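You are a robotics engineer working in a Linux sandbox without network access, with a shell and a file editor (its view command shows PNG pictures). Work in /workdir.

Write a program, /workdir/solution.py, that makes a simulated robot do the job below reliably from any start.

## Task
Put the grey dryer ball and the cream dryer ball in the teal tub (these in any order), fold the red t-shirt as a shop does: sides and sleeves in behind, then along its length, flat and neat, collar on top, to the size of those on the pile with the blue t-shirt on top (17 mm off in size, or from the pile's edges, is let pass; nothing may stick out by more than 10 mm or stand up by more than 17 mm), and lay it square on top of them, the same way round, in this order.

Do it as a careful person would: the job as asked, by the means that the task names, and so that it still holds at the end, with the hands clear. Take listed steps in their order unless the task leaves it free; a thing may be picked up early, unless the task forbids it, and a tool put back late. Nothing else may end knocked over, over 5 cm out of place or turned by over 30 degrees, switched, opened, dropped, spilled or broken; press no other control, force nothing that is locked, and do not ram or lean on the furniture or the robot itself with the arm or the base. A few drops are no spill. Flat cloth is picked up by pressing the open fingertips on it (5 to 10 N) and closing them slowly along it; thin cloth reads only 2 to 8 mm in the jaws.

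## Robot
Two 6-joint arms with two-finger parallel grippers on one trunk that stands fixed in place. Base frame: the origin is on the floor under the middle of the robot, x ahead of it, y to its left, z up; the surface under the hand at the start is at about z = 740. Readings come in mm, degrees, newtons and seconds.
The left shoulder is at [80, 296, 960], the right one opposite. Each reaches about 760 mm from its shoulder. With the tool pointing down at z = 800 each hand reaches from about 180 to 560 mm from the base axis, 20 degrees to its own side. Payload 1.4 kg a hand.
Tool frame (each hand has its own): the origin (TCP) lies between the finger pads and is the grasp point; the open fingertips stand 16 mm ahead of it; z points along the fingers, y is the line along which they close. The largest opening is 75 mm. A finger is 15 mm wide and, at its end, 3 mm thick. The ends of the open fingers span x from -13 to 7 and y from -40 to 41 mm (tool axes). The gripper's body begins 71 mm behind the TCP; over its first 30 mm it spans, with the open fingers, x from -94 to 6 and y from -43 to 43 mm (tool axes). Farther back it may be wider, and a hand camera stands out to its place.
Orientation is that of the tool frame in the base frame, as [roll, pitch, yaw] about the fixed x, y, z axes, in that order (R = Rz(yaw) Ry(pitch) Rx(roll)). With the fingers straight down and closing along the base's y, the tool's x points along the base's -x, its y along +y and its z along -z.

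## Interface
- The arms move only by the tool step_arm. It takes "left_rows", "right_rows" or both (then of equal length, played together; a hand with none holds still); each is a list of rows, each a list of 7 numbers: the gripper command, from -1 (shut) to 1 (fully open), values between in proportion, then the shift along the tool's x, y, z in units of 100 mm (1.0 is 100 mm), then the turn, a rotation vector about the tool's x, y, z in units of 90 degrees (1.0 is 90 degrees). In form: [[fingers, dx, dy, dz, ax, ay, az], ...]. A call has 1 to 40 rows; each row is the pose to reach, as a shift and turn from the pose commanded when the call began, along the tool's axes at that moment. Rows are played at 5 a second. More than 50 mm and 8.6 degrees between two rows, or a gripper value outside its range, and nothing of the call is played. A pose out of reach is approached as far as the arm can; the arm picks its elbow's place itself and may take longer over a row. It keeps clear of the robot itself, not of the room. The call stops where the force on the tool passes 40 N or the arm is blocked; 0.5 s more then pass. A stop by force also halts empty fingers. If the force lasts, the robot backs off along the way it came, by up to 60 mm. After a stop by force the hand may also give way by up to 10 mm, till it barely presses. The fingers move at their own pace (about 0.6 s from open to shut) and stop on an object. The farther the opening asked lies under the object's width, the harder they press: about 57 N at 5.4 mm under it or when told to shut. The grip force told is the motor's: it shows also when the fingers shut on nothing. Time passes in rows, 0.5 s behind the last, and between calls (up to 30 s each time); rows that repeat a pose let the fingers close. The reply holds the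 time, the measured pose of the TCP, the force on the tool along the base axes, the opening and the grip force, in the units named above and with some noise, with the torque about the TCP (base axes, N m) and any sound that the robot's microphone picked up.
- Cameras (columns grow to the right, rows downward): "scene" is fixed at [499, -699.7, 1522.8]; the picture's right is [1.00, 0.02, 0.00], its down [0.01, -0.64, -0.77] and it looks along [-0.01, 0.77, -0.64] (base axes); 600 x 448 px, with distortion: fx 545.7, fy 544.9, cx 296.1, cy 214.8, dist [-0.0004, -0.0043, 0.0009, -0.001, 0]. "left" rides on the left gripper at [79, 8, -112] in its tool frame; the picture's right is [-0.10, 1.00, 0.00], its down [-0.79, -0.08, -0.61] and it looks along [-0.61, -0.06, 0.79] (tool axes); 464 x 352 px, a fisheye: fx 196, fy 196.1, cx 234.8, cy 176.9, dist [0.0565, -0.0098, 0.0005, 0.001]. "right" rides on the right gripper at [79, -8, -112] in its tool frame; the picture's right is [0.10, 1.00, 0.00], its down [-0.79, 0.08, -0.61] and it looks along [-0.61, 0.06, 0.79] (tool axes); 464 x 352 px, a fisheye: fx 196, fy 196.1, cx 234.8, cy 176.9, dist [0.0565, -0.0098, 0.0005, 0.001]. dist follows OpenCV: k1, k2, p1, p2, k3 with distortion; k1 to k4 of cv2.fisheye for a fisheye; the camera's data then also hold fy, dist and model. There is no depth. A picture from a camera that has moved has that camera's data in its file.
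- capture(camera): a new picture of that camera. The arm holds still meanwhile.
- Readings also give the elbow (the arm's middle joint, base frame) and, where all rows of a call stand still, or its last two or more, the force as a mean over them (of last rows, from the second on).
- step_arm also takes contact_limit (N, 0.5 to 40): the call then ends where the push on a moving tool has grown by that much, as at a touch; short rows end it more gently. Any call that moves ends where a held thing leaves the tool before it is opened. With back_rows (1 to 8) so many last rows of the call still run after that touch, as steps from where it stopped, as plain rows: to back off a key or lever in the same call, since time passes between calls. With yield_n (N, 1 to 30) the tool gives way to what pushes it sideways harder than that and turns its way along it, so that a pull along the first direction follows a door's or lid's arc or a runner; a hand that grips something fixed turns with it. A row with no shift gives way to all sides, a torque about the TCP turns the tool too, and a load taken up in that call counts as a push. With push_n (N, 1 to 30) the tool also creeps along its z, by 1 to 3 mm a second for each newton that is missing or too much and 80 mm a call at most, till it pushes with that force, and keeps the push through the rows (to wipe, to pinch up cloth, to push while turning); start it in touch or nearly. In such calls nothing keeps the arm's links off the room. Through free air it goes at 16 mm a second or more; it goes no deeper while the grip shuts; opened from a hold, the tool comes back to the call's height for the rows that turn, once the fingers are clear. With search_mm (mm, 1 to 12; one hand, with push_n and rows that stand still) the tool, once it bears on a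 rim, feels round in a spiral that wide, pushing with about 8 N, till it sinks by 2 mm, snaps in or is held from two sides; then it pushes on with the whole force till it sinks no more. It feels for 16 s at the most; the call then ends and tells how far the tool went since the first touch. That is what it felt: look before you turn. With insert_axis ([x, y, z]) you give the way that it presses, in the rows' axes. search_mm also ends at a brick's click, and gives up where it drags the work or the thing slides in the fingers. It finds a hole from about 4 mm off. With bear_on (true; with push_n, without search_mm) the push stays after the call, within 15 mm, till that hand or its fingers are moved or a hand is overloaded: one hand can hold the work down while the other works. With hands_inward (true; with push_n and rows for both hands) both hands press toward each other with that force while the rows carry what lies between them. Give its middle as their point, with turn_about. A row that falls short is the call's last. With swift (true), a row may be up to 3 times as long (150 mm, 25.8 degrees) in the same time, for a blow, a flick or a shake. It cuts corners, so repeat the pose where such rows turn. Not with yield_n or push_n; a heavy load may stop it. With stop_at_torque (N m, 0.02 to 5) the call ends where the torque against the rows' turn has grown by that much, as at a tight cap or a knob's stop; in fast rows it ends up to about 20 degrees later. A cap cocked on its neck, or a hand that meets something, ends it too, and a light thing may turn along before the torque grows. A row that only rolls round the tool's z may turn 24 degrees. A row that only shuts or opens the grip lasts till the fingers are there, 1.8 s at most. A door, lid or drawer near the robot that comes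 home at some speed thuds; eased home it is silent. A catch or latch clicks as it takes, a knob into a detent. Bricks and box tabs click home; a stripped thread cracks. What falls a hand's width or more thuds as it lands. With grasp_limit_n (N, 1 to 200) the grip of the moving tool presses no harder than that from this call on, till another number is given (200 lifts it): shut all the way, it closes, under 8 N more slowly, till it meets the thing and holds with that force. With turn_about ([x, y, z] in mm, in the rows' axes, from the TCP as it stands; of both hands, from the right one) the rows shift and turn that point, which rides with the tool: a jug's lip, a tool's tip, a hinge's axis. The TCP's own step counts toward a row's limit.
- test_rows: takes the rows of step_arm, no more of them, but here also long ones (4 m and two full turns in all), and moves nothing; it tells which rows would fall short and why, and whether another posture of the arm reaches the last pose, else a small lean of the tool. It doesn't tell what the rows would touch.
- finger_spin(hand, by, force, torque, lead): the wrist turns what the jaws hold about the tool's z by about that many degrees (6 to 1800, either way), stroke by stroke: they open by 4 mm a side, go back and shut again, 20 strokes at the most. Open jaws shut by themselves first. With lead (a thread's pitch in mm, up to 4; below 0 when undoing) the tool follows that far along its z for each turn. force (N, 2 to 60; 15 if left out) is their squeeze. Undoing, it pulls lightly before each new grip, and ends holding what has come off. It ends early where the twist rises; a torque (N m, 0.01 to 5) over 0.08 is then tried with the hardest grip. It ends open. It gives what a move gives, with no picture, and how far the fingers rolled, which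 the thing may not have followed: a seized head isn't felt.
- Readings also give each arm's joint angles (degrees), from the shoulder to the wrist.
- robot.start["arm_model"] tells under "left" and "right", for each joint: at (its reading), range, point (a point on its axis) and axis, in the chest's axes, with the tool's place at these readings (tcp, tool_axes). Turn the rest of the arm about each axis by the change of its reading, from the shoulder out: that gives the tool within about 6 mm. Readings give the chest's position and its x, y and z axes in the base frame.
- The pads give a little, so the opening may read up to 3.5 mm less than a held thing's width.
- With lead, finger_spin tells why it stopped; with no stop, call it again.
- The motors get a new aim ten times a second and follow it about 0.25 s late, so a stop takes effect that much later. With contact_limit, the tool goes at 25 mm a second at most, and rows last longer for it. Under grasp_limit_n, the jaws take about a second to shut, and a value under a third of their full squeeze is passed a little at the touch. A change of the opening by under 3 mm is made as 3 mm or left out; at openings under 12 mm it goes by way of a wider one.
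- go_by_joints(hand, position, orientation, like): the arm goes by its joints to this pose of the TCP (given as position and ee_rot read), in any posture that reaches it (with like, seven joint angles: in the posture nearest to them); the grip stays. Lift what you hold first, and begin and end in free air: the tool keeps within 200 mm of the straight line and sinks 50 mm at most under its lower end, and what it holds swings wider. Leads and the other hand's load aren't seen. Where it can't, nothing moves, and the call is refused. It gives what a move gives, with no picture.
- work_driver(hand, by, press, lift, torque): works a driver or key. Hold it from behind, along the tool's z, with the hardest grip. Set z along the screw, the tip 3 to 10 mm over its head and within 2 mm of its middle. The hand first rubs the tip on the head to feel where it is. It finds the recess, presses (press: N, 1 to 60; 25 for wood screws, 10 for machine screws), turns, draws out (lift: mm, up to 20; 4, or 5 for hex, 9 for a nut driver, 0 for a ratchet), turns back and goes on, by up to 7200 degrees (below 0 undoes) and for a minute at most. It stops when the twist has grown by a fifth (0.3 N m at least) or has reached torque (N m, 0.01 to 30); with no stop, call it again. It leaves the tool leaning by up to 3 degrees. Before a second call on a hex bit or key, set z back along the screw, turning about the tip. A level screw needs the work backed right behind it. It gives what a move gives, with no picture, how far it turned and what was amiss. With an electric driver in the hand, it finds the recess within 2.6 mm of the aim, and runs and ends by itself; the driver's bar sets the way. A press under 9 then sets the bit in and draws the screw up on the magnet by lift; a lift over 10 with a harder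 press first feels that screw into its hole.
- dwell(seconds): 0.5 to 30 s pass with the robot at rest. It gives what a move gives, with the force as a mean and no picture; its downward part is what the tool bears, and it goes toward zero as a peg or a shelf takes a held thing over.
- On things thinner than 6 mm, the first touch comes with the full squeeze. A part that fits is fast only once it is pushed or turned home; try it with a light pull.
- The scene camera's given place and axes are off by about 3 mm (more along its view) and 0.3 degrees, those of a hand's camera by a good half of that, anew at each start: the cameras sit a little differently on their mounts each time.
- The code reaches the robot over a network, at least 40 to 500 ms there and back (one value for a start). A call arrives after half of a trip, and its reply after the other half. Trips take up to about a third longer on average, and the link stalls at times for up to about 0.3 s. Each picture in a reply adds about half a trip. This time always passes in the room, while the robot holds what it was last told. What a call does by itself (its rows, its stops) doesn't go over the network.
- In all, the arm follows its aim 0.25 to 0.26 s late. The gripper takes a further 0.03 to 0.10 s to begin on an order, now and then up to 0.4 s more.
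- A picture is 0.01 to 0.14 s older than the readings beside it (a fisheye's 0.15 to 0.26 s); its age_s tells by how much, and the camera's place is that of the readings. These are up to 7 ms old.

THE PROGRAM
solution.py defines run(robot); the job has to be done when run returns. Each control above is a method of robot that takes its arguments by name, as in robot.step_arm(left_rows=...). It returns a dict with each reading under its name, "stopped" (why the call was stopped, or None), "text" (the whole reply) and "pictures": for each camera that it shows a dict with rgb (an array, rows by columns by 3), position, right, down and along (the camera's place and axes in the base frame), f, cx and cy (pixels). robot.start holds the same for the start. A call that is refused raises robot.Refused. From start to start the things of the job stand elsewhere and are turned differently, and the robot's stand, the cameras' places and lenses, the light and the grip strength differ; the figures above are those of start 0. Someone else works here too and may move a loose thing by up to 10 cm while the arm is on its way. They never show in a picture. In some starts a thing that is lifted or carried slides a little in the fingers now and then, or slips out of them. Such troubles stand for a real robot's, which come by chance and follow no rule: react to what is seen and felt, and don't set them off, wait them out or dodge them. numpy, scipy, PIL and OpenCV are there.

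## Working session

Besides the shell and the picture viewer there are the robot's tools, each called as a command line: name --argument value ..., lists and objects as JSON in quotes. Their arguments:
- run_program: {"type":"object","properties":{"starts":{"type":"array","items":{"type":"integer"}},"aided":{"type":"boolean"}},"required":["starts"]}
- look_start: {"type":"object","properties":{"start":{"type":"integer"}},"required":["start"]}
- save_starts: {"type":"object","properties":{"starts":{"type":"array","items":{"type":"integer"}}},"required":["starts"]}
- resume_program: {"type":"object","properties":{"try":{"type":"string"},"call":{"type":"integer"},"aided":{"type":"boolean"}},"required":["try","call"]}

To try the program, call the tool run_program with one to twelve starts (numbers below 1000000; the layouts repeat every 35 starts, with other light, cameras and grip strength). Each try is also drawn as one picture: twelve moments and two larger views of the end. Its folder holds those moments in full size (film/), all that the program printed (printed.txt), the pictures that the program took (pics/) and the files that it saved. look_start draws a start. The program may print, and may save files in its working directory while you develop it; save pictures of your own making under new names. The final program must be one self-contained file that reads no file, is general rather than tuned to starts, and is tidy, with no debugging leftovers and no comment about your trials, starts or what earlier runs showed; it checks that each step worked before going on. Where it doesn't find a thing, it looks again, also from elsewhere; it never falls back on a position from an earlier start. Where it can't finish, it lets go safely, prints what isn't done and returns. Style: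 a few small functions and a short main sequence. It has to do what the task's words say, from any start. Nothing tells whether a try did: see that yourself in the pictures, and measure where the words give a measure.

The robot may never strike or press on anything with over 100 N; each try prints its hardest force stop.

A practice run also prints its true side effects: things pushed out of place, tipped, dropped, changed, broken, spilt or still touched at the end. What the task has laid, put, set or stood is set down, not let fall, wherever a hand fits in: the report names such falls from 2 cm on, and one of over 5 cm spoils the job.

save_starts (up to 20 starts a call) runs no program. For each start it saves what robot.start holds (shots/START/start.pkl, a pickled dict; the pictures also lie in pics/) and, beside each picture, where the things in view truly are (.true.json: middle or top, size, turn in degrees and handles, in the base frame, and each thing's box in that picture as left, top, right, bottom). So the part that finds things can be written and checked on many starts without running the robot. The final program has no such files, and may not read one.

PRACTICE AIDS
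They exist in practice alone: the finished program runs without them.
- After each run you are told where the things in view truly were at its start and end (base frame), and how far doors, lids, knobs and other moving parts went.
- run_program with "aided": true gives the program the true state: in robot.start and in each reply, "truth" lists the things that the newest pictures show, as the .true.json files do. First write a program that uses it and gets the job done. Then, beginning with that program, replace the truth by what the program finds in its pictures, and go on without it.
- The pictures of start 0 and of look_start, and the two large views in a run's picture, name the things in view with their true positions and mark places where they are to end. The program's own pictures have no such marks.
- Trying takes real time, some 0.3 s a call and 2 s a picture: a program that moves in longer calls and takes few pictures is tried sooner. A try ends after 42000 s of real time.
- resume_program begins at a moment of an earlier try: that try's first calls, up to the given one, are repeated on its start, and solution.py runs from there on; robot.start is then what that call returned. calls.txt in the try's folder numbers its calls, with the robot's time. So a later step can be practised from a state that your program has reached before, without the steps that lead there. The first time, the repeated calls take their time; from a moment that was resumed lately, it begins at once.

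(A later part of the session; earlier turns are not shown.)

```bash
cd /workdir && cat dev/fold.py dev/e4.py && cat tools.py && cat v/list.txt
```

```text
def ident(robot):
    c = tuple(int(v) for v in truths(robot.start)['grey dryer ball']['centre'][:2])
    return {(372,187):26,(349,272):25,(416,258):9,(321,271):6,(432,159):22,(452,217):33,(357,220):2,(341,223):24,(311,214):23,(307,191):16,(293,182):28,(291,190):10,(372,171):27,(345,143):30,(296,147):17,(367,169):21}.get(c)

def setup(robot):
    rig = Rig(robot)
    c = np.array(truths(robot.start)['red t-shirt']['own_corners'])
    frame = np.array([*c[:2].mean(0)[:2], 0])
    rig.play({h: glide(rig.at(h), *PARK[h]) for h in SIDE})
    calibrate(rig, frame)
    log('FIX', {h: a.fix.round(3).tolist() for h, a in rig.arm.items()})
    return rig, frame

def report(rig, tag):
    rig.look('scene')
    t = {t['name']: t for t in rig.truth}.get('red t-shirt', {})
    log('TRUTH', tag, {k: v for k, v in t.items() if k not in ('name', 'corners')})

def hover(rig, poses, opening, height=90):
    paths = {}
    for h, (p, R) in poses.items():
        paths[h] = glide(rig.at(h), p + height * UP, R, opening)
    rig.play(paths, 'hover')

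def pinch(rig, grips, opening, force, rows=5):
    """grips: hand -> (middle of the open fingertips, R, shift while closing)"""
    rig.play({h: glide(rig.at(h), p + 12 * UP, R, step=30) for h, (p, R, d) in grips.items()}, 'down')
    paths = {}
    for h, (p, R, d) in grips.items():
        p = p - (rig.arm[h].pose()[0] - rig.arm[h].aim[0]) * [1, 1, 0]
        paths[h] = [(p + 4 * UP, R, opening), (p, R, opening, force / 2), (p, R, opening, force), (p, R, opening, force)]
    rig.play(paths, 'press')
    for h in grips: rig.look(h)
    paths = {}
    for h, (p, R, d) in grips.items():
        p = rig.arm[h].aim[0]
        paths[h] = [(p + d * t, R, opening * (1 - t), force) for t in np.arange(1, rows + 1) / rows]
        paths[h] += paths[h][-1:]
    rig.play(paths, 'close')
    for h in grips: rig.look(h)

def side_fold(rig, frame, s, opening=30, force=4, yaw=0, lean=-15, end_yaw=0, end_lean=35, half=94, arc=0.9, step=22):
    far, near = HAND[s], HAND[-s]
    out = lambda a: np.array([-np.sin(np.radians(a)), s * np.cos(np.radians(a)), 0])
    bite = opening - 8
    tipF = place(frame, [337, s * 260], TABLE + 1)
    tipN = place(frame, [13, s * 166.5] if yaw < 20 else [0, s * 166.5] if yaw < 70 else [0, s * 153], TABLE + 1)
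    def far_att(p, yaw):
        r = np.hypot(p[0] - 60, p[1] - 300 * s)
        return attitude(yaw, np.clip((r - 470) / 4.4, 0, 46), bearing(far, p))
    rF = np.hypot(tipF[0] - 60, tipF[1] - 300 * s)
    RF = attitude(0, np.clip((rF - 465) / 4.2, 0, 46), 0)
    RN = attitude(s * yaw, lean)
    pF, pN = tipF + out(0) * (6 - opening / 2), tipN + out(yaw) * (6 - opening / 2)
    log('reach', rig.arm[far].motors(pF, RF), rig.arm[near].motors(pN, RN))
    hover(rig, {far: (pF, RF), near: (pN, RN)}, opening)
    pinch(rig, {far: (pF, RF, -out(0) * opening / 2), near: (pN, RN, -out(yaw) * opening / 2)}, opening, force)
    F0, N0 = rig.arm[far].aim[0], rig.arm[near].aim[0]
    line = frame[1] + s * half
    aF, aN = s * (F0[1] - line), s * (N0[1] - line)
    F1, N1 = F0 - out(0) * 2 * aF, N0 - out(0) * 2 * aN
    RF1 = far_att(F1, s * -15)
    RN1 = attitude(s * end_yaw, 0) if end_lean == 0 else turn('x', s * end_lean) @ attitude(s * end_yaw, -15 if abs(end_yaw) < 30 else 0)
    log('reach', rig.arm[far].motors(F1, RF1), rig.arm[near].motors(N1, RN1))
    n = int(2 * aF * 1.35 / step)
    paths = {far: [], near: []}
    for t in np.arange(1, n + 1) / n:
        y = aF * (1 - 2 * t)
        for h, P, a, R0, R1 in ((far, F0, aF, RF, RF1), (near, N0, aN, RN, RN1)):
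            yy = np.clip(y, -a, a)
            z = 10 + arc * (a - np.hypot(yy, 12) + 12 * abs(yy) / a)
            k = t if h == far else np.clip((t - .15) / .7, 0, 1)
            paths[h].append((np.array([P[0], line + s * yy, TABLE + 1 + z + 6 * t]), R0 @ rotvec(angles(R0.T @ R1) * k), 0))
    log(rig.test(paths))
    rig.play({h: v[:n // 2] for h, v in paths.items()}, 'up'); rig.look('scene'); rig.look(near); rig.look(far)
    rig.play({h: v[n // 2:] for h, v in paths.items()}, 'over'); rig.look('scene'); rig.look(near); rig.look(far)
    paths = {}
    for h in (far, near):
        p, R, _ = rig.at(h)
        paths[h] = [(p, R, 22)] * 2 + glide((p, R, 22), p - out(0) * 15 + 15 * UP, step=12) + glide((p - out(0) * 15 + 15 * UP, R, 22), p - out(0) * 25 + 90 * UP, step=30)
    rig.play(paths, 'release')

def overview(rig, frame, tag, h='right'):
    rig.play({h: glide(rig.at(h), *PARK[h], 75) for h in SIDE}, 'park')
    report(rig, tag)
    p = np.array([frame[0] + 190, frame[1] + SIDE[h] * -40, 990])
    rig.go(h, p, attitude(-SIDE[h] * 90, 10, -SIDE[h] * 90))
    pic = rig.arm[h].camera(rig.look(h))
    pickle.dump(pic, open(f'top_{tag}.pkl', 'wb'))
    rig.go(h, *PARK[h])

def slide(rig, points, moves, force, opening=75):
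    poses = {}
    for h, p in points.items():
        r = max(np.hypot(p[0] + m[0] - 60, p[1] + m[1] - 300 * SIDE[h]) for m in [(0, 0)] + moves)
        poses[h] = p, attitude(bearing(h, p), np.clip((r - 465) / 4.2, 0, 46))
    hover(rig, poses, opening)
    rig.play({h: glide(rig.at(h), p + 10 * UP, step=30) + [(p, R, opening, force / 2), (p, R, opening, force)] for h, (p, R) in poses.items()}, 'press')
    for m in moves:
        rig.play({h: [(*s, force) for s in glide(rig.at(h), p + [*m, 0], step=12)] for h, (p, R) in poses.items()}, 'slide')
        report(rig, 'slid')
    rig.play({h: glide(rig.at(h), rig.at(h)[0] + 90 * UP, step=30) for h in poses}, 'lift')
def probe(rig):
    for y, z in ((100, 741), (-350, 795)):
        for yaw, lean, toward in ((0, 0, 0), (0, -10, 0), (0, -20, 0), (45, 0, 0), (90, 0, 0), (90, 20, 90), (90, -10, 0), (90, -20, 0), (70, 0, 0), (135, 0, 0), (-90, 0, 0), (90, 20, 0), (90, 40, 0)):
            R = attitude(yaw, lean, toward)
            xs = [330] + list(range(300, 140, -5))
            path = [(np.array([x, y, z + 100 * (x == 330)]), R, 30) for x in xs]
            t = rig.test({'right': path})
            import re
            m = re.findall(r'row (\d+): ([^;]*)', t)
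            log('PROBE', y, yaw, lean, toward, [(xs[int(a) - 1], b[-22:]) for a, b in m][:3], t[:90])

def run(robot):
    k = ident(robot)
    rig, frame = setup(robot)
    if k == 26:
        probe(rig)
        slide(rig, {'left': place(frame, [230, 120], 741), 'right': place(frame, [230, -120], 741)}, [(0, 30), (40, 30), (20, -20)], 3)
        overview(rig, frame, 'a')
    if k == 22:
        side_fold(rig, frame, 1, opening=30, force=4, yaw=0, lean=-15)
        overview(rig, frame, 'a')
    if k == 25:
        side_fold(rig, frame, -1, opening=36, force=7, yaw=0, lean=-12)
        overview(rig, frame, 'a')
    if k == 9:
        side_fold(rig, frame, -1, opening=30, force=4, yaw=90, lean=10, end_yaw=0, end_lean=0)
        overview(rig, frame, 'a')
    if k == 6:
        side_fold(rig, frame, -1, opening=30, force=4, yaw=50, lean=0, end_yaw=-40, end_lean=20)
        overview(rig, frame, 'a')
import pickle, json, numpy as np, cv2
def load(s): return pickle.load(open(f'shots/{s}/start.pkl','rb'))
def truth(s):
    out={}
    for c in ['scene','left','right']:
        for t in json.load(open(f'shots/{s}/pics/000_{c}.true.json'))['things']:
            k=t['name']+('_top' if 'top' in t else '')
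            out.setdefault(k,t)
    return out
def save(name,rgb): cv2.imwrite(name,np.ascontiguousarray(rgb[...,::-1]))
def grid(ims,n):
    h=max(i.shape[0] for i in ims); w=max(i.shape[1] for i in ims)
    rows=(len(ims)+n-1)//n
    G=np.zeros((rows*h,n*w,3),np.uint8)
    for k,i in enumerate(ims): G[k//n*h:k//n*h+i.shape[0],k%n*w:k%n*w+i.shape[1]]=i
    return G
def project(p,P):
    P=np.asarray(P,float); d=P-np.asarray(p['position'])
    x,y,z=d@np.asarray(p['right']),d@np.asarray(p['down']),d@np.asarray(p['along'])
    k=p['dist']
    if p['model']=='fisheye':
        r=np.hypot(x,y)+1e-9; t=np.arctan2(r,z); t2=t*t
        s=t*(1+t2*(k[0]+t2*(k[1]+t2*(k[2]+t2*k[3]))))/r
        u,v=x*s,y*s
    else:
        x,y=x/z,y/z; r2=x*x+y*y; s=1+r2*(k[0]+r2*(k[1]+r2*k[4]))
        u=x*s+2*k[2]*x*y+k[3]*(r2+2*x*x); v=y*s+k[2]*(r2+2*y*y)+2*k[3]*x*y
    return np.stack([p['cx']+p['f']*u,p['cy']+p['fy']*v],-1)
def ortho(p,x0,x1,y0,y1,z=742,res=1.0):
    xs=np.arange(x1,x0,-res); ys=np.arange(y1,y0,-res)
    X,Y=np.meshgrid(xs,ys,indexing='ij')
    uv=project(p,np.stack([X,Y,np.full_like(X,z,dtype=float)],-1)).astype(np.float32)
    return cv2.remap(p['rgb'],uv[...,0],uv[...,1],cv2.INTER_CUBIC)
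def pic(path):
    d=json.load(open(path[:-4]+'.json')); d['rgb']=cv2.imread(path)[...,::-1].copy(); return d
0 cam [ 499.  -699.7 1522.8] L [309.6, 246.2, 952.6] R [299.1, -407.6, 949.7] [-0.0, -0.1, 960.0]
    grey dryer ball [389.0, 312.0, 764.0] [52.0, 52.0, 49.0] -107.0 [740.0, 789.0]  
    cream dryer ball [704.0, -203.0, 764.0] [52.0, 52.0, 49.0] -145.0 [740.0, 789.0]  
    red t-shirt [506.0, 80.0, 742.0] None None  [[274.0, -87.0, 742.0], [275.0, 246.0, 742.0], [621.0, 332.0, 743.0], [621.0, -173.0, 743.0]] [709.0, 80.0, 742.0]
    folded blue t-shirt [383.0, -317.0, 771.0] [189.0, 229.0, 21.0] -87.0 [761.0, 782.0]  
    folded yellow t-shirt [383.0, -313.0, 750.0] [189.0, 229.0, 21.0] -89.0 [738.0, 762.0]  
    teal tub [520.0, 430.0, 762.0] [100.0, 160.0, 45.0] -90.0 [740.0, 785.0]  
1 cam [ 430.8  628.2 1607.3] L [295.0, 155.0, 981.9] R [285.0, -431.0, 951.6] [0.0, -0.1, 960.0]
    grey dryer ball [312.0, 242.0, 764.0] [52.0, 52.0, 49.0] -113.0 [740.0, 789.0]  
    cream dryer ball [564.0, -354.0, 764.0] [52.0, 52.0, 49.0] 56.0 [740.0, 789.0]  
    red t-shirt [406.0, 30.0, 742.0] None None  [[175.0, -137.0, 742.0], [175.0, 196.0, 742.0], [521.0, 282.0, 743.0], [521.0, -222.0, 743.0]] [609.0, 30.0, 742.0]
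    folded blue t-shirt [288.0, -333.0, 771.0] [189.0, 229.0, 21.0] -89.0 [761.0, 782.0]  
    folded yellow t-shirt [286.0, -330.0, 750.0] [189.0, 229.0, 21.0] -91.0 [738.0, 762.0]  
    teal tub [420.0, 380.0, 762.0] [100.0, 160.0, 45.0] -90.0 [740.0, 785.0]  
2 cam [ 503.8 -973.9 1772.5] L [311.6, 119.1, 999.9] R [273.7, -451.0, 950.6] [-0.1, 0.1, 960.0]
    grey dryer ball [357.0, 220.0, 764.0] [52.0, 52.0, 49.0] -102.0 [740.0, 789.0]  
    cream dryer ball [499.0, -374.0, 764.0] [52.0, 52.0, 49.0] -101.0 [740.0, 789.0]  
    red t-shirt [406.0, -20.0, 742.0] None None  [[174.0, -187.0, 742.0], [175.0, 146.0, 742.0], [521.0, 232.0, 743.0], [521.0, -273.0, 743.0]] [609.0, -20.0, 742.0]
    folded blue t-shirt [286.0, -370.0, 771.0] [189.0, 229.0, 21.0] -90.0 [761.0, 782.0]  
    folded yellow t-shirt [285.0, -367.0, 750.0] [189.0, 229.0, 21.0] -92.0 [738.0, 762.0]  
    teal tub [420.0, 330.0, 762.0] [100.0, 160.0, 45.0] -90.0 [740.0, 785.0]  
3 cam [ 608.4 -789.7 1398. ] L [344.4, 185.4, 951.5] R [285.4, -428.8, 950.9] [-0.1, -0.2, 960.1]
    grey dryer ball [413.0, 252.0, 764.0] [52.0, 52.0, 49.0] -108.0 [740.0, 789.0]  
    cream dryer ball [617.0, -267.0, 764.0] [52.0, 52.0, 49.0] -96.0 [740.0, 789.0]  
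    red t-shirt [506.0, 30.0, 742.0] None None  [[274.0, -137.0, 742.0], [275.0, 196.0, 742.0], [621.0, 282.0, 743.0], [621.0, -223.0, 743.0]] [709.0, 30.0, 742.0]
    folded blue t-shirt [385.0, -367.0, 771.0] [189.0, 229.0, 21.0] -87.0 [761.0, 782.0]  
    folded yellow t-shirt [385.0, -362.0, 750.0] [189.0, 229.0, 21.0] -89.0 [738.0, 762.0]  
    teal tub [520.0, 380.0, 762.0] [100.0, 160.0, 45.0] -90.0 [740.0, 785.0]  
4 cam [ 604.5 -577.  1673. ] L [291.3, 164.4, 993.1] R [359.5, -474.9, 953.7] [-0.0, -0.1, 959.9]
    grey dryer ball [224.0, 248.0, 764.0] [52.0, 52.0, 49.0] -76.0 [740.0, 789.0]  
    cream dryer ball [461.0, -359.0, 764.0] [52.0, 52.0, 49.0] -99.0 [740.0, 789.0]  
    red t-shirt [406.0, 30.0, 742.0] None None  [[175.0, -137.0, 742.0], [175.0, 196.0, 742.0], [521.0, 282.0, 743.0], [521.0, -222.0, 743.0]] [609.0, 30.0, 742.0]
    folded blue t-shirt [279.0, -367.0, 771.0] [189.0, 229.0, 21.0] -88.0 [761.0, 782.0]  
    folded yellow t-shirt [278.0, -363.0, 750.0] [189.0, 229.0, 21.0] -91.0 [738.0, 762.0]  
    teal tub [420.0, 380.0, 762.0] [100.0, 160.0, 45.0] -90.0 [740.0, 785.0]  
5 cam [ 563.9 1155.6 1535.9] L [338.2, 278.9, 991.0] R [299.6, -399.7, 985.1] [-0.2, 0.0, 960.0]
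    grey dryer ball [385.0, 298.0, 764.0] [52.0, 52.0, 49.0] -102.0 [740.0, 789.0]  
    cream dryer ball [494.0, -268.0, 764.0] [52.0, 52.0, 49.0] -87.0 [740.0, 789.0]  
    red t-shirt [406.0, 80.0, 742.0] None None  [[174.0, -87.0, 742.0], [175.0, 246.0, 742.0], [521.0, 332.0, 743.0], [521.0, -173.0, 743.0]] [609.0, 80.0, 742.0]
    folded blue t-shirt [287.0, -266.0, 771.0] [189.0, 229.0, 21.0] -87.0 [761.0, 782.0]  
    folded yellow t-shirt [287.0, -261.0, 750.0] [189.0, 229.0, 21.0] -89.0 [738.0, 762.0]  
    teal tub [420.0, 430.0, 762.0] [100.0, 160.0, 45.0] -90.0 [740.0, 785.0]  
6 cam [ 637.8  549.8 1635.9] L [306.4, 246.0, 1017.3] R [286.7, -423.5, 997.6] [-0.1, -0.0, 960.0]
    grey dryer ball [321.0, 271.0, 764.0] [52.0, 52.0, 49.0] -123.0 [740.0, 789.0]  
    cream dryer ball [573.0, -299.0, 764.0] [52.0, 52.0, 49.0] 51.0 [740.0, 789.0]  
    red t-shirt [456.0, 30.0, 742.0] None None  [[224.0, -137.0, 742.0], [225.0, 196.0, 742.0], [571.0, 282.0, 743.0], [571.0, -223.0, 743.0]] [659.0, 30.0, 742.0]
    folded blue t-shirt [336.0, -343.0, 771.0] [189.0, 229.0, 21.0] -86.0 [761.0, 782.0]  
    folded yellow t-shirt [337.0, -338.0, 750.0] [189.0, 229.0, 21.0] -89.0 [738.0, 762.0]  
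    teal tub [470.0, 380.0, 762.0] [100.0, 160.0, 45.0] -90.0 [740.0, 785.0]  
7 cam [ 399.4  650.1 1645. ] L [285.8, 271.6, 1022.7] R [296.7, -407.7, 952.8] [-0.0, 0.0, 960.0]
    grey dryer ball [384.0, 302.0, 764.0] [52.0, 52.0, 49.0] -61.0 [740.0, 789.0]  
    cream dryer ball [579.0, -287.0, 764.0] [52.0, 52.0, 49.0] 124.0 [740.0, 789.0]  
    red t-shirt [456.0, 80.0, 742.0] None None  [[224.0, -87.0, 742.0], [225.0, 246.0, 742.0], [571.0, 332.0, 743.0], [571.0, -173.0, 743.0]] [659.0, 80.0, 742.0]
    folded blue t-shirt [334.0, -280.0, 771.0] [189.0, 229.0, 21.0] -91.0 [761.0, 782.0]  
    folded yellow t-shirt [333.0, -278.0, 750.0] [189.0, 229.0, 21.0] -93.0 [738.0, 762.0]  
    teal tub [470.0, 430.0, 762.0] [100.0, 160.0, 45.0] -90.0 [740.0, 785.0]  
8 cam [ 590.6 -735.7 1939.5] L [279.1, 185.9, 1017.1] R [287.9, -423.1, 976.3] [0.1, -0.0, 960.2]
    grey dryer ball [370.0, 246.0, 764.0] [52.0, 52.0, 49.0] -102.0 [740.0, 789.0]  
    cream dryer ball [502.0, -294.0, 764.0] [52.0, 52.0, 49.0] -56.0 [740.0, 789.0]  
    red t-shirt [406.0, 30.0, 742.0] None None  [[174.0, -137.0, 742.0], [175.0, 196.0, 742.0], [521.0, 282.0, 743.0], [521.0, -223.0, 743.0]] [609.0, 30.0, 742.0]
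    folded blue t-shirt [279.0, -341.0, 771.0] [189.0, 229.0, 21.0] -89.0 [761.0, 782.0]  
    folded yellow t-shirt [277.0, -338.0, 750.0] [189.0, 229.0, 21.0] -92.0 [738.0, 762.0]  
    teal tub [420.0, 380.0, 762.0] [100.0, 160.0, 45.0] -90.0 [740.0, 785.0]  
9 cam [ 383.  -765.7 1944.5] L [325.1, 219.7, 951.7] R [288.0, -425.4, 995.4] [-0.2, 0.1, 960.0]
    grey dryer ball [416.0, 258.0, 764.0] [52.0, 52.0, 49.0] -88.0 [740.0, 789.0]  
< truncated lines 233-260 >
....0 [740.0, 789.0]  
    cream dryer ball [613.0, -303.0, 764.0] [52.0, 52.0, 49.0] 95.0 [740.0, 789.0]  
    red t-shirt [406.0, -70.0, 742.0] None None  [[174.0, -237.0, 742.0], [175.0, 96.0, 742.0], [521.0, 182.0, 743.0], [521.0, -323.0, 743.0]] [609.0, -70.0, 742.0]
    folded blue t-shirt [293.0, -447.0, 771.0] [189.0, 229.0, 21.0] -85.0 [761.0, 782.0]  
    folded yellow t-shirt [294.0, -441.0, 750.0] [189.0, 229.0, 21.0] -88.0 [738.0, 762.0]  
    teal tub [420.0, 280.0, 762.0] [100.0, 160.0, 45.0] -90.0 [740.0, 785.0]  
14 cam [ 508.8  671.7 1373.1] L [315.5, 106.1, 953.5] R [295.5, -557.2, 954.0] [-0.0, -0.1, 960.1]
    grey dryer ball [385.0, 136.0, 764.0] [52.0, 52.0, 49.0] -58.0 [740.0, 789.0]  
    cream dryer ball [658.0, -459.0, 764.0] [52.0, 52.0, 49.0] -160.0 [740.0, 789.0]  
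    red t-shirt [506.0, -120.0, 742.0] None None  [[274.0, -287.0, 742.0], [275.0, 46.0, 742.0], [621.0, 132.0, 743.0], [621.0, -373.0, 743.0]] [709.0, -120.0, 742.0]
    folded blue t-shirt [391.0, -489.0, 771.0] [189.0, 229.0, 21.0] -83.0 [761.0, 782.0]  
    folded yellow t-shirt [391.0, -482.0, 750.0] [189.0, 229.0, 21.0] -85.0 [738.0, 762.0]  
    teal tub [520.0, 230.0, 762.0] [100.0, 160.0, 45.0] -90.0 [740.0, 785.0]  
15 cam [ 279.2 -599.6 1678. ] L [258.6, 83.6, 1021.5] R [254.6, -473.3, 986.2] [0.1, -0.2, 960.1]
    grey dryer ball [343.0, 161.0, 764.0] [52.0, 52.0, 49.0] -110.0 [740.0, 789.0]  
    cream dryer ball [685.0, -429.0, 764.0] [52.0, 52.0, 49.0] 177.0 [740.0, 789.0]  
    red t-shirt [506.0, -70.0, 742.0] None None  [[274.0, -237.0, 742.0], [275.0, 96.0, 742.0], [621.0, 182.0, 743.0], [621.0, -323.0, 743.0]] [709.0, -70.0, 742.0]
    folded blue t-shirt [390.0, -438.0, 771.0] [189.0, 229.0, 21.0] -85.0 [761.0, 782.0]  
    folded yellow t-shirt [391.0, -431.0, 750.0] [189.0, 229.0, 21.0] -87.0 [738.0, 762.0]  
    teal tub [520.0, 280.0, 762.0] [100.0, 160.0, 45.0] -90.0 [740.0, 785.0]  
16 cam [ 641.5 -972.1 1742.3] L [305.3, 133.3, 952.9] R [269.3, -450.6, 973.0] [0.1, -0.1, 960.0]
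    grey dryer ball [307.0, 191.0, 764.0] [52.0, 52.0, 49.0] -98.0 [740.0, 789.0]  
    cream dryer ball [479.0, -375.0, 764.0] [52.0, 52.0, 49.0] -97.0 [740.0, 789.0]  
    red t-shirt [406.0, -20.0, 742.0] None None  [[174.0, -187.0, 742.0], [175.0, 146.0, 742.0], [521.0, 232.0, 743.0], [521.0, -273.0, 743.0]] [609.0, -20.0, 742.0]
    folded blue t-shirt [289.0, -389.0, 771.0] [189.0, 229.0, 21.0] -88.0 [761.0, 782.0]  
    folded yellow t-shirt [287.0, -386.0, 750.0] [189.0, 229.0, 21.0] -91.0 [738.0, 762.0]  
    teal tub [420.0, 330.0, 762.0] [100.0, 160.0, 45.0] -90.0 [740.0, 785.0]  
17 cam [ 618.4  555.2 1677.6] L [266.1, 454.9, 995.0] R [356.9, -166.1, 952.7] [0.1, -0.1, 960.2]
    grey dryer ball [296.0, 147.0, 764.0] [52.0, 52.0, 49.0] -125.0 [740.0, 789.0]  
    cream dryer ball [619.0, -357.0, 764.0] [52.0, 52.0, 49.0] -89.0 [740.0, 789.0]  
    red t-shirt [456.0, -70.0, 742.0] None None  [[224.0, -237.0, 742.0], [225.0, 96.0, 742.0], [571.0, 182.0, 743.0], [571.0, -323.0, 743.0]] [659.0, -70.0, 742.0]
    folded blue t-shirt [336.0, -433.0, 771.0] [189.0, 229.0, 21.0] -87.0 [761.0, 782.0]  
    folded yellow t-shirt [335.0, -429.0, 750.0] [189.0, 229.0, 21.0] -90.0 [738.0, 762.0]  
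    teal tub [470.0, 280.0, 762.0] [100.0, 160.0, 45.0] -90.0 [740.0, 785.0]  
18 cam [ 752.8  854.7 1860. ] L [244.9, 483.5, 988.2] R [266.2, -59.2, 952.7] [0.1, 0.1, 959.8]
    grey dryer ball [443.0, 239.0, 764.0] [52.0, 52.0, 49.0] -64.0 [740.0, 789.0]  
    cream dryer ball [611.0, -406.0, 764.0] [52.0, 52.0, 49.0] -10.0 [740.0, 789.0]  
    red t-shirt [506.0, 30.0, 742.0] None None  [[274.0, -137.0, 742.0], [275.0, 196.0, 742.0], [621.0, 282.0, 743.0], [621.0, -223.0, 743.0]] [709.0, 30.0, 742.0]
    folded blue t-shirt [396.0, -331.0, 771.0] [189.0, 229.0, 21.0] -89.0 [761.0, 782.0]  
    folded yellow t-shirt [394.0, -328.0, 750.0] [189.0, 229.0, 21.0] -92.0 [738.0, 762.0]  
    teal tub [520.0, 380.0, 762.0] [100.0, 160.0, 45.0] -90.0 [740.0, 785.0]  
19 cam [ 648.2  814.4 1361.4] L [311.0, 239.7, 1015.1] R [301.4, -390.6, 948.7] [0.1, -0.0, 960.0]
    grey dryer ball [341.0, 332.0, 764.0] [52.0, 52.0, 49.0] -97.0 [740.0, 789.0]  
    cream dryer ball [581.0, -208.0, 764.0] [52.0, 52.0, 49.0] -102.0 [740.0, 789.0]  
    red t-shirt [406.0, 80.0, 742.0] None None  [[174.0, -87.0, 742.0], [175.0, 246.0, 742.0], [521.0, 332.0, 743.0], [521.0, -173.0, 743.0]] [609.0, 80.0, 742.0]
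    folded blue t-shirt [288.0, -283.0, 771.0] [189.0, 229.0, 21.0] -89.0 [761.0, 782.0]  
    folded yellow t-shirt [286.0, -280.0, 750.0] [189.0, 229.0, 21.0] -91.0 [738.0, 762.0]  
    teal tub [420.0, 430.0, 762.0] [100.0, 160.0, 45.0] -90.0 [740.0, 785.0]  
20 cam [ 725.5  821.  1782.7] L [342.9, 199.0, 953.2] R [358.5, -163.6, 952.7] [-0.0, -0.0, 959.9]
    grey dryer ball [279.0, 193.0, 764.0] [52.0, 52.0, 49.0] -88.0 [740.0, 789.0]  
    cream dryer ball [476.0, -408.0, 764.0] [52.0, 52.0, 49.0] -123.0 [740.0, 789.0]  
    red t-shirt [406.0, -20.0, 742.0] None None  [[174.0, -187.0, 742.0], [175.0, 146.0, 742.0], [521.0, 232.0, 743.0], [521.0, -273.0, 743.0]] [609.0, -20.0, 742.0]
    teal tub [420.0, 330.0, 762.0] [100.0, 160.0, 45.0] -90.0 [740.0, 785.0]  
    folded blue t-shirt [284.0, -393.0, 771.0] [189.0, 229.0, 21.0] -90.0 [761.0, 782.0]  
    folded yellow t-shirt [282.0, -390.0, 750.0] [189.0, 229.0, 21.0] -92.0 [738.0, 762.0]  
21 cam [ 778.5  861.7 1667.6] L [311.4, 117.7, 953.2] R [255.4, -92.1, 1007.4] [0.2, 0.1, 960.0]
    grey dryer ball [367.0, 169.0, 764.0] [52.0, 52.0, 49.0] -113.0 [740.0, 789.0]  
    cream dryer ball [394.0, -300.0, 764.0] [52.0, 52.0, 49.0] -102.0 [740.0, 789.0]  
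    red t-shirt [456.0, -70.0, 742.0] None None  [[224.0, -237.0, 742.0], [225.0, 96.0, 742.0], [571.0, 182.0, 743.0], [571.0, -323.0, 743.0]] [659.0, -70.0, 742.0]
    teal tub [470.0, 280.0, 762.0] [100.0, 160.0, 45.0] -90.0 [740.0, 785.0]  
22 cam [ 738.   651.9 1353.2] L [303.4, 141.9, 1007.7] R [317.7, -532.9, 955.1] [-0.0, 0.1, 960.0]
    grey dryer ball [432.0, 159.0, 764.0] [52.0, 52.0, 49.0] -87.0 [740.0, 789.0]  
    cream dryer ball [599.0, -388.0, 764.0] [52.0, 52.0, 49.0] -55.0 [740.0, 789.0]  
    red t-shirt [456.0, -70.0, 742.0] None None  [[224.0, -237.0, 742.0], [225.0, 96.0, 742.0], [571.0, 182.0, 743.0], [571.0, -323.0, 743.0]] [659.0, -70.0, 742.0]
    folded blue t-shirt [328.0, -426.0, 771.0] [189.0, 229.0, 21.0] -89.0 [761.0, 782.0]  
    folded yellow t-shirt [327.0, -423.0, 750.0] [189.0, 229.0, 21.0] -92.0 [738.0, 762.0]  
    teal tub [470.0, 280.0, 762.0] [100.0, 160.0, 45.0] -90.0 [740.0, 785.0]  
23 cam [ 773.1  618.3 1382.9] L [353.8, 173.5, 953.0] R [315.0, -105.3, 953.0] [0.1, 0.1, 960.0]
    grey dryer ball [311.0, 214.0, 764.0] [52.0, 52.0, 49.0] -118.0 [740.0, 789.0]  
    cream dryer ball [502.0, -330.0, 764.0] [52.0, 52.0, 49.0] 121.0 [740.0, 789.0]  
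    red t-shirt [406.0, -20.0, 742.0] None None  [[174.0, -187.0, 742.0], [175.0, 146.0, 742.0], [521.0, 232.0, 743.0], [521.0, -273.0, 743.0]] [609.0, -20.0, 742.0]
    teal tub [420.0, 330.0, 762.0] [100.0, 160.0, 45.0] -90.0 [740.0, 785.0]  
    folded blue t-shirt [283.0, -366.0, 771.0] [189.0, 229.0, 21.0] -89.0 [761.0, 782.0]  
    folded yellow t-shirt [281.0, -362.0, 750.0] [189.0, 229.0, 21.0] -91.0 [738.0, 762.0]  
24 cam [ 335.7 -695.8 1575. ] L [296.0, 157.0, 1005.1] R [273.0, -447.7, 985.0] [-0.0, 0.1, 960.0]
    grey dryer ball [341.0, 223.0, 764.0] [52.0, 52.0, 49.0] -117.0 [740.0, 789.0]  
    cream dryer ball [491.0, -365.0, 764.0] [52.0, 52.0, 49.0] 79.0 [740.0, 789.0]  
    red t-shirt [406.0, -20.0, 742.0] None None  [[174.0, -187.0, 742.0], [175.0, 146.0, 742.0], [521.0, 232.0, 743.0], [521.0, -273.0, 743.0]] [609.0, -20.0, 742.0]
    folded blue t-shirt [297.0, -371.0, 771.0] [189.0, 229.0, 21.0] -91.0 [761.0, 782.0]  
    folded yellow t-shirt [295.0, -370.0, 750.0] [189.0, 229.0, 21.0] -94.0 [738.0, 762.0]  
    teal tub [420.0, 330.0, 762.0] [100.0, 160.0, 45.0] -90.0 [740.0, 785.0]  
25 cam [ 771.9  838.  1817.8] L [322.1, 228.9, 1014.8] R [288.5, -424.2, 950.3] [-0.0, 0.0, 960.1]
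    grey dryer ball [349.0, 272.0, 764.0] [52.0, 52.0, 49.0] -58.0 [740.0, 789.0]  
    cream dryer ball [537.0, -288.0, 764.0] [52.0, 52.0, 49.0] -110.0 [740.0, 789.0]  
    red t-shirt [456.0, 30.0, 742.0] None None  [[224.0, -137.0, 742.0], [225.0, 196.0, 742.0], [571.0, 282.0, 743.0], [571.0, -223.0, 743.0]] [659.0, 30.0, 742.0]
    folded blue t-shirt [338.0, -333.0, 771.0] [189.0, 229.0, 21.0] -89.0 [761.0, 782.0]  
    folded yellow t-shirt [336.0, -330.0, 750.0] [189.0, 229.0, 21.0] -91.0 [738.0, 762.0]  
    teal tub [470.0, 380.0, 762.0] [100.0, 160.0, 45.0] -90.0 [740.0, 785.0]  
26 cam [ 622.6  561.5 1566.6] L [298.4, 148.9, 992.1] R [321.1, -87.5, 953.1] [0.0, -0.0, 959.9]
    grey dryer ball [372.0, 187.0, 764.0] [52.0, 52.0, 49.0] -74.0 [740.0, 789.0]  
    cream dryer ball [404.0, -240.0, 764.0] [52.0, 52.0, 49.0] -57.0 [740.0, 789.0]  
    red t-shirt [456.0, -20.0, 742.0] None None  [[225.0, -187.0, 742.0], [225.0, 146.0, 742.0], [571.0, 232.0, 743.0], [571.0, -272.0, 743.0]] [659.0, -20.0, 742.0]
    teal tub [470.0, 330.0, 762.0] [100.0, 160.0, 45.0] -90.0 [740.0, 785.0]  
    folded blue t-shirt [336.0, -424.0, 771.0] [189.0, 229.0, 21.0] -90.0 [761.0, 782.0]  
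    folded yellow t-shirt [334.0, -422.0, 750.0] [189.0, 229.0, 21.0] -93.0 [738.0, 762.0]  
27 cam [ 510.  -688.3 1665.3] L [309.9, 122.4, 953.4] R [247.8, -481.1, 997.8] [-0.1, 0.1, 960.1]
    grey dryer ball [372.0, 171.0, 764.0] [52.0, 52.0, 49.0] -69.0 [740.0, 789.0]  
    cream dryer ball [623.0, -522.0, 764.0] [52.0, 52.0, 49.0] 90.0 [740.0, 789.0]  
    red t-shirt [456.0, -70.0, 742.0] None None  [[224.0, -237.0, 742.0], [225.0, 96.0, 742.0], [571.0, 182.0, 743.0], [571.0, -323.0, 743.0]] [659.0, -70.0, 742.0]
    folded blue t-shirt [333.0, -407.0, 771.0] [189.0, 229.0, 21.0] -90.0 [761.0, 782.0]  
    folded yellow t-shirt [331.0, -404.0, 750.0] [189.0, 229.0, 21.0] -92.0 [738.0, 762.0]  
    teal tub [470.0, 280.0, 762.0] [100.0, 160.0, 45.0] -90.0 [740.0, 785.0]  
28 cam [ 717.6 -544.8 1666.7] L [362.7, 160.7, 953.2] R [336.8, -511.7, 954.7] [0.1, 0.1, 959.9]
    grey dryer ball [293.0, 182.0, 764.0] [52.0, 52.0, 49.0] -81.0 [740.0, 789.0]  
    cream dryer ball [580.0, -367.0, 764.0] [52.0, 52.0, 49.0] 75.0 [740.0, 789.0]  
    red t-shirt [456.0, -20.0, 742.0] None None  [[224.0, -187.0, 742.0], [225.0, 146.0, 742.0], [571.0, 232.0, 743.0], [571.0, -273.0, 743.0]] [659.0, -20.0, 742.0]
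    folded blue t-shirt [338.0, -383.0, 771.0] [189.0, 229.0, 21.0] -89.0 [761.0, 782.0]  
    folded yellow t-shirt [336.0, -380.0, 750.0] [189.0, 229.0, 21.0] -91.0 [738.0, 762.0]  
    teal tub [470.0, 330.0, 762.0] [100.0, 160.0, 45.0] -90.0 [740.0, 785.0]  
29 cam [ 761.7  494.7 1589.3] L [282.7, 431.5, 951.8] R [327.8, -219.8, 953.3] [-0.0, -0.0, 959.9]
    grey dryer ball [380.0, 117.0, 764.0] [52.0, 52.0, 49.0] -74.0 [740.0, 789.0]  
    cream dryer ball [545.0, -423.0, 764.0] [52.0, 52.0, 49.0] -102.0 [740.0, 789.0]  
    red t-shirt [406.0, -120.0, 742.0] None None  [[174.0, -287.0, 742.0], [175.0, 46.0, 742.0], [521.0, 132.0, 743.0], [521.0, -373.0, 743.0]] [609.0, -120.0, 742.0]
    teal tub [420.0, 230.0, 762.0] [100.0, 160.0, 45.0] -90.0 [740.0, 785.0]  
    folded blue t-shirt [287.0, -531.0, 771.0] [189.0, 229.0, 21.0] -90.0 [761.0, 782.0]  
    folded yellow t-shirt [285.0, -529.0, 750.0] [189.0, 229.0, 21.0] -93.0 [738.0, 762.0]  
30 cam [ 625.3 1028.9 1522.6] L [310.1, 122.7, 953.2] R [302.9, -140.4, 1022.3] [0.1, 0.1, 960.2]
    grey dryer ball [345.0, 143.0, 764.0] [52.0, 52.0, 49.0] -103.0 [740.0, 789.0]  
    cream dryer ball [627.0, -351.0, 764.0] [52.0, 52.0, 49.0] -172.0 [740.0, 789.0]  
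    red t-shirt [456.0, -70.0, 742.0] None None  [[224.0, -237.0, 742.0], [225.0, 96.0, 742.0], [571.0, 182.0, 743.0], [571.0, -323.0, 743.0]] [659.0, -70.0, 742.0]
    teal tub [470.0, 280.0, 762.0] [100.0, 160.0, 45.0] -90.0 [740.0, 785.0]  
    folded blue t-shirt [335.0, -468.0, 771.0] [189.0, 229.0, 21.0] -88.0 [761.0, 782.0]  
    folded yellow t-shirt [334.0, -464.0, 750.0] [189.0, 229.0, 21.0] -90.0 [738.0, 762.0]  
31 cam [ 682.   587.8 1651.1] L [333.5, 515.7, 954.9] R [320.0, -529.7, 952.2] [-0.2, 0.1, 960.0]
    grey dryer ball [426.0, 162.0, 764.0] [52.0, 52.0, 49.0] -98.0 [740.0, 789.0]  
    cream dryer ball [616.0, -376.0, 764.0] [52.0, 52.0, 49.0] -88.0 [740.0, 789.0]  
    red t-shirt [506.0, -70.0, 742.0] None None  [[274.0, -237.0, 742.0], [275.0, 96.0, 742.0], [621.0, 182.0, 743.0], [621.0, -323.0, 743.0]] [709.0, -70.0, 742.0]
    folded blue t-shirt [388.0, -433.0, 771.0] [189.0, 229.0, 21.0] -89.0 [761.0, 782.0]  
    folded yellow t-shirt [386.0, -430.0, 750.0] [189.0, 229.0, 21.0] -91.0 [738.0, 762.0]  
    teal tub [520.0, 280.0, 762.0] [100.0, 160.0, 45.0] -90.0 [740.0, 785.0]  
32 cam [ 818.8  619.7 1503.9] L [339.4, 200.2, 952.9] R [286.8, -428.4, 993.6] [-0.1, 0.2, 960.1]
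    grey dryer ball [438.0, 266.0, 764.0] [52.0, 52.0, 49.0] -101.0 [740.0, 789.0]  
    cream dryer ball [585.0, -289.0, 764.0] [52.0, 52.0, 49.0] -108.0 [740.0, 789.0]  
    red t-shirt [506.0, 30.0, 742.0] None None  [[274.0, -137.0, 742.0], [275.0, 196.0, 742.0], [621.0, 282.0, 743.0], [621.0, -223.0, 743.0]] [709.0, 30.0, 742.0]
    folded blue t-shirt [388.0, -341.0, 771.0] [189.0, 229.0, 21.0] -90.0 [761.0, 782.0]  
    folded yellow t-shirt [386.0, -338.0, 750.0] [189.0, 229.0, 21.0] -93.0 [738.0, 762.0]  
    teal tub [520.0, 380.0, 762.0] [100.0, 160.0, 45.0] -90.0 [740.0, 785.0]  
33 cam [ 814.2  773.3 1385.5] L [315.8, 534.6, 954.9] R [337.2, -510.2, 953.4] [0.1, 0.1, 960.2]
    grey dryer ball [452.0, 217.0, 764.0] [52.0, 52.0, 49.0] -110.0 [740.0, 789.0]  
    cream dryer ball [576.0, -381.0, 764.0] [52.0, 52.0, 49.0] -170.0 [740.0, 789.0]  
    red t-shirt [506.0, -20.0, 742.0] None None  [[274.0, -187.0, 742.0], [275.0, 146.0, 742.0], [621.0, 232.0, 743.0], [621.0, -273.0, 743.0]] [709.0, -20.0, 742.0]
    folded blue t-shirt [384.0, -412.0, 771.0] [189.0, 229.0, 21.0] -92.0 [761.0, 782.0]  
    folded yellow t-shirt [382.0, -411.0, 750.0] [189.0, 229.0, 21.0] -95.0 [738.0, 762.0]  
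    teal tub [520.0, 330.0, 762.0] [100.0, 160.0, 45.0] -90.0 [740.0, 785.0]  
34 cam [ 640.6  823.  1382.2] L [326.4, 224.3, 952.1] R [299.2, -401.4, 950.8] [-0.1, 0.1, 960.0]
    grey dryer ball [381.0, 307.0, 764.0] [52.0, 52.0, 49.0] -101.0 [740.0, 789.0]  
    cream dryer ball [596.0, -221.0, 764.0] [52.0, 52.0, 49.0] -157.0 [740.0, 789.0]  
    red t-shirt [456.0, 80.0, 742.0] None None  [[224.0, -87.0, 742.0], [225.0, 246.0, 742.0], [571.0, 332.0, 743.0], [571.0, -173.0, 743.0]] [659.0, 80.0, 742.0]
    folded blue t-shirt [340.0, -261.0, 771.0] [189.0, 229.0, 21.0] -90.0 [761.0, 782.0]  
    folded yellow t-shirt [338.0, -259.0, 750.0] [189.0, 229.0, 21.0] -92.0 [738.0, 762.0]  
    teal tub [470.0, 430.0, 762.0] [100.0, 160.0, 45.0] -90.0 [740.0, 785.0]  
```

run_program --starts '[26,22,25,9,6]' --aided true

```text
start 26: the program ran to its end; ended at 74 s after 75 calls; force stops 0; side effects: none; picture: runs/006_start26/film.png
truly, at the start (base frame, mm): grey dryer ball middle [372.0, 187.0, 764.0], turned -74.0 degrees; teal tub top [470.0, 330.0, 744.0], turned -90.0 degrees; cream dryer ball middle [404.0, -240.0, 764.0], turned -57.0 degrees; red t-shirt middle [456.0, -20.0, 742.0], its own corners (two of the hem, then the upper outer ends) [[225.0, -187.0, 742.0], [225.0, 146.0, 742.0], [571.0, 232.0, 743.0], [571.0, -272.0, 743.0]], the middle of its top edge [659.0, -20.0, 742.0], 100% lying open; teal tub middle [470.0, 330.0, 762.0], turned -90.0 degrees; folded blue t-shirt middle [336.0, -424.0, 771.0], turned -90.0 degrees; folded yellow t-shirt middle [334.0, -422.0, 750.0], turned -93.0 degrees
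truly, at the end (base frame, mm): grey dryer ball middle [372.0, 187.0, 764.0], turned -74.0 degrees; teal tub top [470.0, 330.0, 744.0], turned -90.0 degrees; cream dryer ball middle [404.0, -240.0, 764.0], turned -57.0 degrees; red t-shirt middle [477.0, -31.0, 742.0], its own corners (two of the hem, then the upper outer ends) [[244.0, -192.0, 742.0], [256.0, 140.0, 742.0], [587.0, 220.0, 742.0], [589.0, -284.0, 742.0]], the middle of its top edge [677.0, -32.0, 742.0], 100% lying open; folded blue t-shirt middle [336.0, -424.0, 771.0], turned -90.0 degrees; folded yellow t-shirt middle [334.0, -422.0, 750.0], turned -93.0 degrees; teal tub middle [470.0, 330.0, 762.0], turned -90.0 degrees

start 22: the program crashed; ended at 60 s after 45 calls; force stops 0; side effects: wr tee is still touched; picture: runs/006_start22/film.png
truly, at the start (base frame, mm): grey dryer ball middle [432.0, 159.0, 764.0], turned -87.0 degrees; teal tub top [470.0, 280.0, 744.0], turned -90.0 degrees; cream dryer ball middle [599.0, -388.0, 764.0], turned -55.0 degrees; red t-shirt middle [456.0, -70.0, 742.0], its own corners (two of the hem, then the upper outer ends) [[224.0, -237.0, 742.0], [225.0, 96.0, 742.0], [571.0, 182.0, 743.0], [571.0, -323.0, 743.0]], the middle of its top edge [659.0, -70.0, 742.0], 100% lying open; folded blue t-shirt middle [328.0, -426.0, 771.0], turned -89.0 degrees; folded yellow t-shirt middle [327.0, -423.0, 750.0], turned -92.0 degrees; teal tub middle [470.0, 280.0, 762.0], turned -90.0 degrees
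truly, at the end (base frame, mm): grey dryer ball middle [432.0, 159.0, 764.0], turned -87.0 degrees; teal tub top [470.0, 280.0, 744.0], turned -90.0 degrees; cream dryer ball middle [599.0, -388.0, 764.0], turned -55.0 degrees; red t-shirt middle [453.0, -60.0, 742.0], its own corners (two of the hem, then the upper outer ends) [[221.0, -227.0, 742.0], [223.0, 78.0, 742.0], [570.0, 177.0, 741.0], [568.0, -312.0, 742.0]], the middle of its top edge [655.0, -59.0, 742.0], 100% lying open; teal tub middle [470.0, 280.0, 762.0], turned -90.0 degrees
Traceback (most recent call last):
  File "solution.py", line 415, in run
    side_fold(rig, frame, 1, opening=30, force=4, yaw=0, lean=-15)
    ~~~~~~~~~^^^^^^^^^^^^^^^^^^^^^^^^^^^^^^^^^^^^^^^^^^^^^^^^^^^^^
  File "solution.py", line 368, in side_fold
    rig.play({h: v[:n // 2] for h, v in paths.items()}, 'up'); rig.look('scene'); rig.look(near); rig.look(far)
    ~~~~~~~~^^^^^^^^^^^^^^^^^^^^^^^^^^^^^^^^^^^^^^^^^^^^^^^^^
  File "solution.py", line 163, in play
    r = self.reply = self.robot.step_arm(**{h + "_rows": m[1] for h, m in made.items()}, **options)
                     ~~~~~~~~~~~~~~~~~~~^^^^^^^^^^^^^^^^^^^^^^^^^^^^^^^^^^^^^^^^^^^^^^^^^^^^^^^^^^^
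Refused: row 1 steps farther than a row can; nothing moved

start 25: the program crashed; ended at 56 s after 45 calls; force stops 0; side effects: wr tee is still touched; picture: runs/006_start25/film.png
truly, at the start (base frame, mm): grey dryer ball middle [349.0, 272.0, 764.0], turned -58.0 degrees; teal tub top [470.0, 380.0, 744.0], turned -90.0 degrees; cream dryer ball middle [537.0, -288.0, 764.0], turned -110.0 degrees; red t-shirt middle [456.0, 30.0, 742.0], its own corners (two of the hem, then the upper outer ends) [[224.0, -137.0, 742.0], [225.0, 196.0, 742.0], [571.0, 282.0, 743.0], [571.0, -223.0, 743.0]], the middle of its top edge [659.0, 30.0, 742.0], 100% lying open; folded blue t-shirt middle [338.0, -333.0, 771.0], turned -89.0 degrees; folded yellow t-shirt middle [336.0, -330.0, 750.0], turned -91.0 degrees; teal tub middle [470.0, 380.0, 762.0], turned -90.0 degrees
truly, at the end (base frame, mm): grey dryer ball middle [349.0, 272.0, 764.0], turned -58.0 degrees; teal tub top [470.0, 380.0, 744.0], turned -90.0 degrees; cream dryer ball middle [537.0, -288.0, 764.0], turned -110.0 degrees; red t-shirt middle [453.0, 21.0, 742.0], its own corners (two of the hem, then the upper outer ends) [[224.0, -114.0, 742.0], [221.0, 186.0, 742.0], [568.0, 273.0, 742.0], [561.0, -210.0, 755.0]], the middle of its top edge [655.0, 20.0, 742.0], 100% lying open; folded yellow t-shirt middle [336.0, -330.0, 750.0], turned -91.0 degrees; folded blue t-shirt middle [338.0, -333.0, 771.0], turned -89.0 degrees
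Traceback (most recent call last):
  File "solution.py", line 418, in run
    side_fold(rig, frame, -1, opening=36, force=7, yaw=0, lean=-12)
    ~~~~~~~~~^^^^^^^^^^^^^^^^^^^^^^^^^^^^^^^^^^^^^^^^^^^^^^^^^^^^^^
  File "solution.py", line 368, in side_fold
    rig.play({h: v[:n // 2] for h, v in paths.items()}, 'up'); rig.look('scene'); rig.look(near); rig.look(far)
    ~~~~~~~~^^^^^^^^^^^^^^^^^^^^^^^^^^^^^^^^^^^^^^^^^^^^^^^^^
  File "solution.py", line 163, in play
    r = self.reply = self.robot.step_arm(**{h + "_rows": m[1] for h, m in made.items()}, **options)
                     ~~~~~~~~~~~~~~~~~~~^^^^^^^^^^^^^^^^^^^^^^^^^^^^^^^^^^^^^^^^^^^^^^^^^^^^^^^^^^^
Refused: row 1 steps farther than a row can; nothing moved

start 9: the program crashed; ended at 54 s after 45 calls; force stops 0; side effects: wr tee is still touched; picture: runs/006_start9/film.png
truly, at the start (base frame, mm): grey dryer ball middle [416.0, 258.0, 764.0], turned -88.0 degrees; teal tub top [470.0, 380.0, 744.0], turned -90.0 degrees; cream dryer ball middle [620.0, -266.0, 764.0], turned -116.0 degrees; red t-shirt middle [456.0, 30.0, 742.0], its own corners (two of the hem, then the upper outer ends) [[224.0, -137.0, 742.0], [225.0, 196.0, 742.0], [571.0, 282.0, 743.0], [571.0, -223.0, 743.0]], the middle of its top edge [659.0, 30.0, 742.0], 100% lying open; folded blue t-shirt middle [338.0, -333.0, 771.0], turned -89.0 degrees; folded yellow t-shirt middle [336.0, -330.0, 750.0], turned -91.0 degrees; teal tub middle [470.0, 380.0, 762.0], turned -90.0 degrees
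truly, at the end (base frame, mm): grey dryer ball middle [416.0, 258.0, 764.0], turned -88.0 degrees; teal tub top [470.0, 380.0, 744.0], turned -90.0 degrees; cream dryer ball middle [620.0, -266.0, 764.0], turned -116.0 degrees; red t-shirt middle [454.0, 23.0, 742.0], its own corners (two of the hem, then the upper outer ends) [[238.0, -132.0, 744.0], [225.0, 193.0, 742.0], [572.0, 273.0, 742.0], [572.0, -213.0, 742.0]], the middle of its top edge [655.0, 19.0, 742.0], 100% lying open; folded yellow t-shirt middle [336.0, -330.0, 750.0], turned -91.0 degrees; folded blue t-shirt middle [338.0, -333.0, 771.0], turned -89.0 degrees
Traceback (most recent call last):
  File "solution.py", line 421, in run
    side_fold(rig, frame, -1, opening=30, force=4, yaw=90, lean=10, end_yaw=0, end_lean=0)
    ~~~~~~~~~^^^^^^^^^^^^^^^^^^^^^^^^^^^^^^^^^^^^^^^^^^^^^^^^^^^^^^^^^^^^^^^^^^^^^^^^^^^^^
  File "solution.py", line 368, in side_fold
    rig.play({h: v[:n // 2] for h, v in paths.items()}, 'up'); rig.look('scene'); rig.look(near); rig.look(far)
    ~~~~~~~~^^^^^^^^^^^^^^^^^^^^^^^^^^^^^^^^^^^^^^^^^^^^^^^^^
  File "solution.py", line 163, in play
    r = self.reply = self.robot.step_arm(**{h + "_rows": m[1] for h, m in made.items()}, **options)
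                     ~~~~~~~~~~~~~~~~~~~^^^^^^^^^^^^^^^^^^^^^^^^^^^^^^^^^^^^^^^^^^^^^^^^^^^^^^^^^^^
Refused: row 1 steps farther than a row can; nothing moved

start 6: the program crashed; ended at 68 s after 45 calls; force stops 0; side effects: wr tee is still touched; picture: runs/006_start6/film.png
truly, at the start (base frame, mm): grey dryer ball middle [321.0, 271.0, 764.0], turned -123.0 degrees; teal tub top [470.0, 380.0, 744.0], turned -90.0 degrees; cream dryer ball middle [573.0, -299.0, 764.0], turned 51.0 degrees; red t-shirt middle [456.0, 30.0, 742.0], its own corners (two of the hem, then the upper outer ends) [[224.0, -137.0, 742.0], [225.0, 196.0, 742.0], [571.0, 282.0, 743.0], [571.0, -223.0, 743.0]], the middle of its top edge [659.0, 30.0, 742.0], 100% lying open; folded blue t-shirt middle [336.0, -343.0, 771.0], turned -86.0 degrees; folded yellow t-shirt middle [337.0, -338.0, 750.0], turned -89.0 degrees; teal tub middle [470.0, 380.0, 762.0], turned -90.0 degrees
truly, at the end (base frame, mm): grey dryer ball middle [321.0, 271.0, 764.0], turned -123.0 degrees; teal tub top [470.0, 380.0, 744.0], turned -90.0 degrees; cream dryer ball middle [573.0, -299.0, 764.0], turned 51.0 degrees; red t-shirt middle [452.0, 19.0, 742.0], its own corners (two of the hem, then the upper outer ends) [[236.0, -126.0, 743.0], [225.0, 190.0, 742.0], [570.0, 269.0, 742.0], [566.0, -213.0, 752.0]], the middle of its top edge [654.0, 16.0, 742.0], 100% lying open; folded yellow t-shirt middle [337.0, -338.0, 750.0], turned -89.0 degrees; folded blue t-shirt middle [336.0, -343.0, 771.0], turned -86.0 degrees
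Traceback (most recent call last):
  File "solution.py", line 424, in run
    side_fold(rig, frame, -1, opening=30, force=4, yaw=50, lean=0, end_yaw=-40, end_lean=20)
    ~~~~~~~~~^^^^^^^^^^^^^^^^^^^^^^^^^^^^^^^^^^^^^^^^^^^^^^^^^^^^^^^^^^^^^^^^^^^^^^^^^^^^^^^
  File "solution.py", line 368, in side_fold
    rig.play({h: v[:n // 2] for h, v in paths.items()}, 'up'); rig.look('scene'); rig.look(near); rig.look(far)
    ~~~~~~~~^^^^^^^^^^^^^^^^^^^^^^^^^^^^^^^^^^^^^^^^^^^^^^^^^
  File "solution.py", line 163, in play
    r = self.reply = self.robot.step_arm(**{h + "_rows": m[1] for h, m in made.items()}, **options)
                     ~~~~~~~~~~~~~~~~~~~^^^^^^^^^^^^^^^^^^^^^^^^^^^^^^^^^^^^^^^^^^^^^^^^^^^^^^^^^^^
Refused: row 1 steps farther than a row can; nothing moved
```

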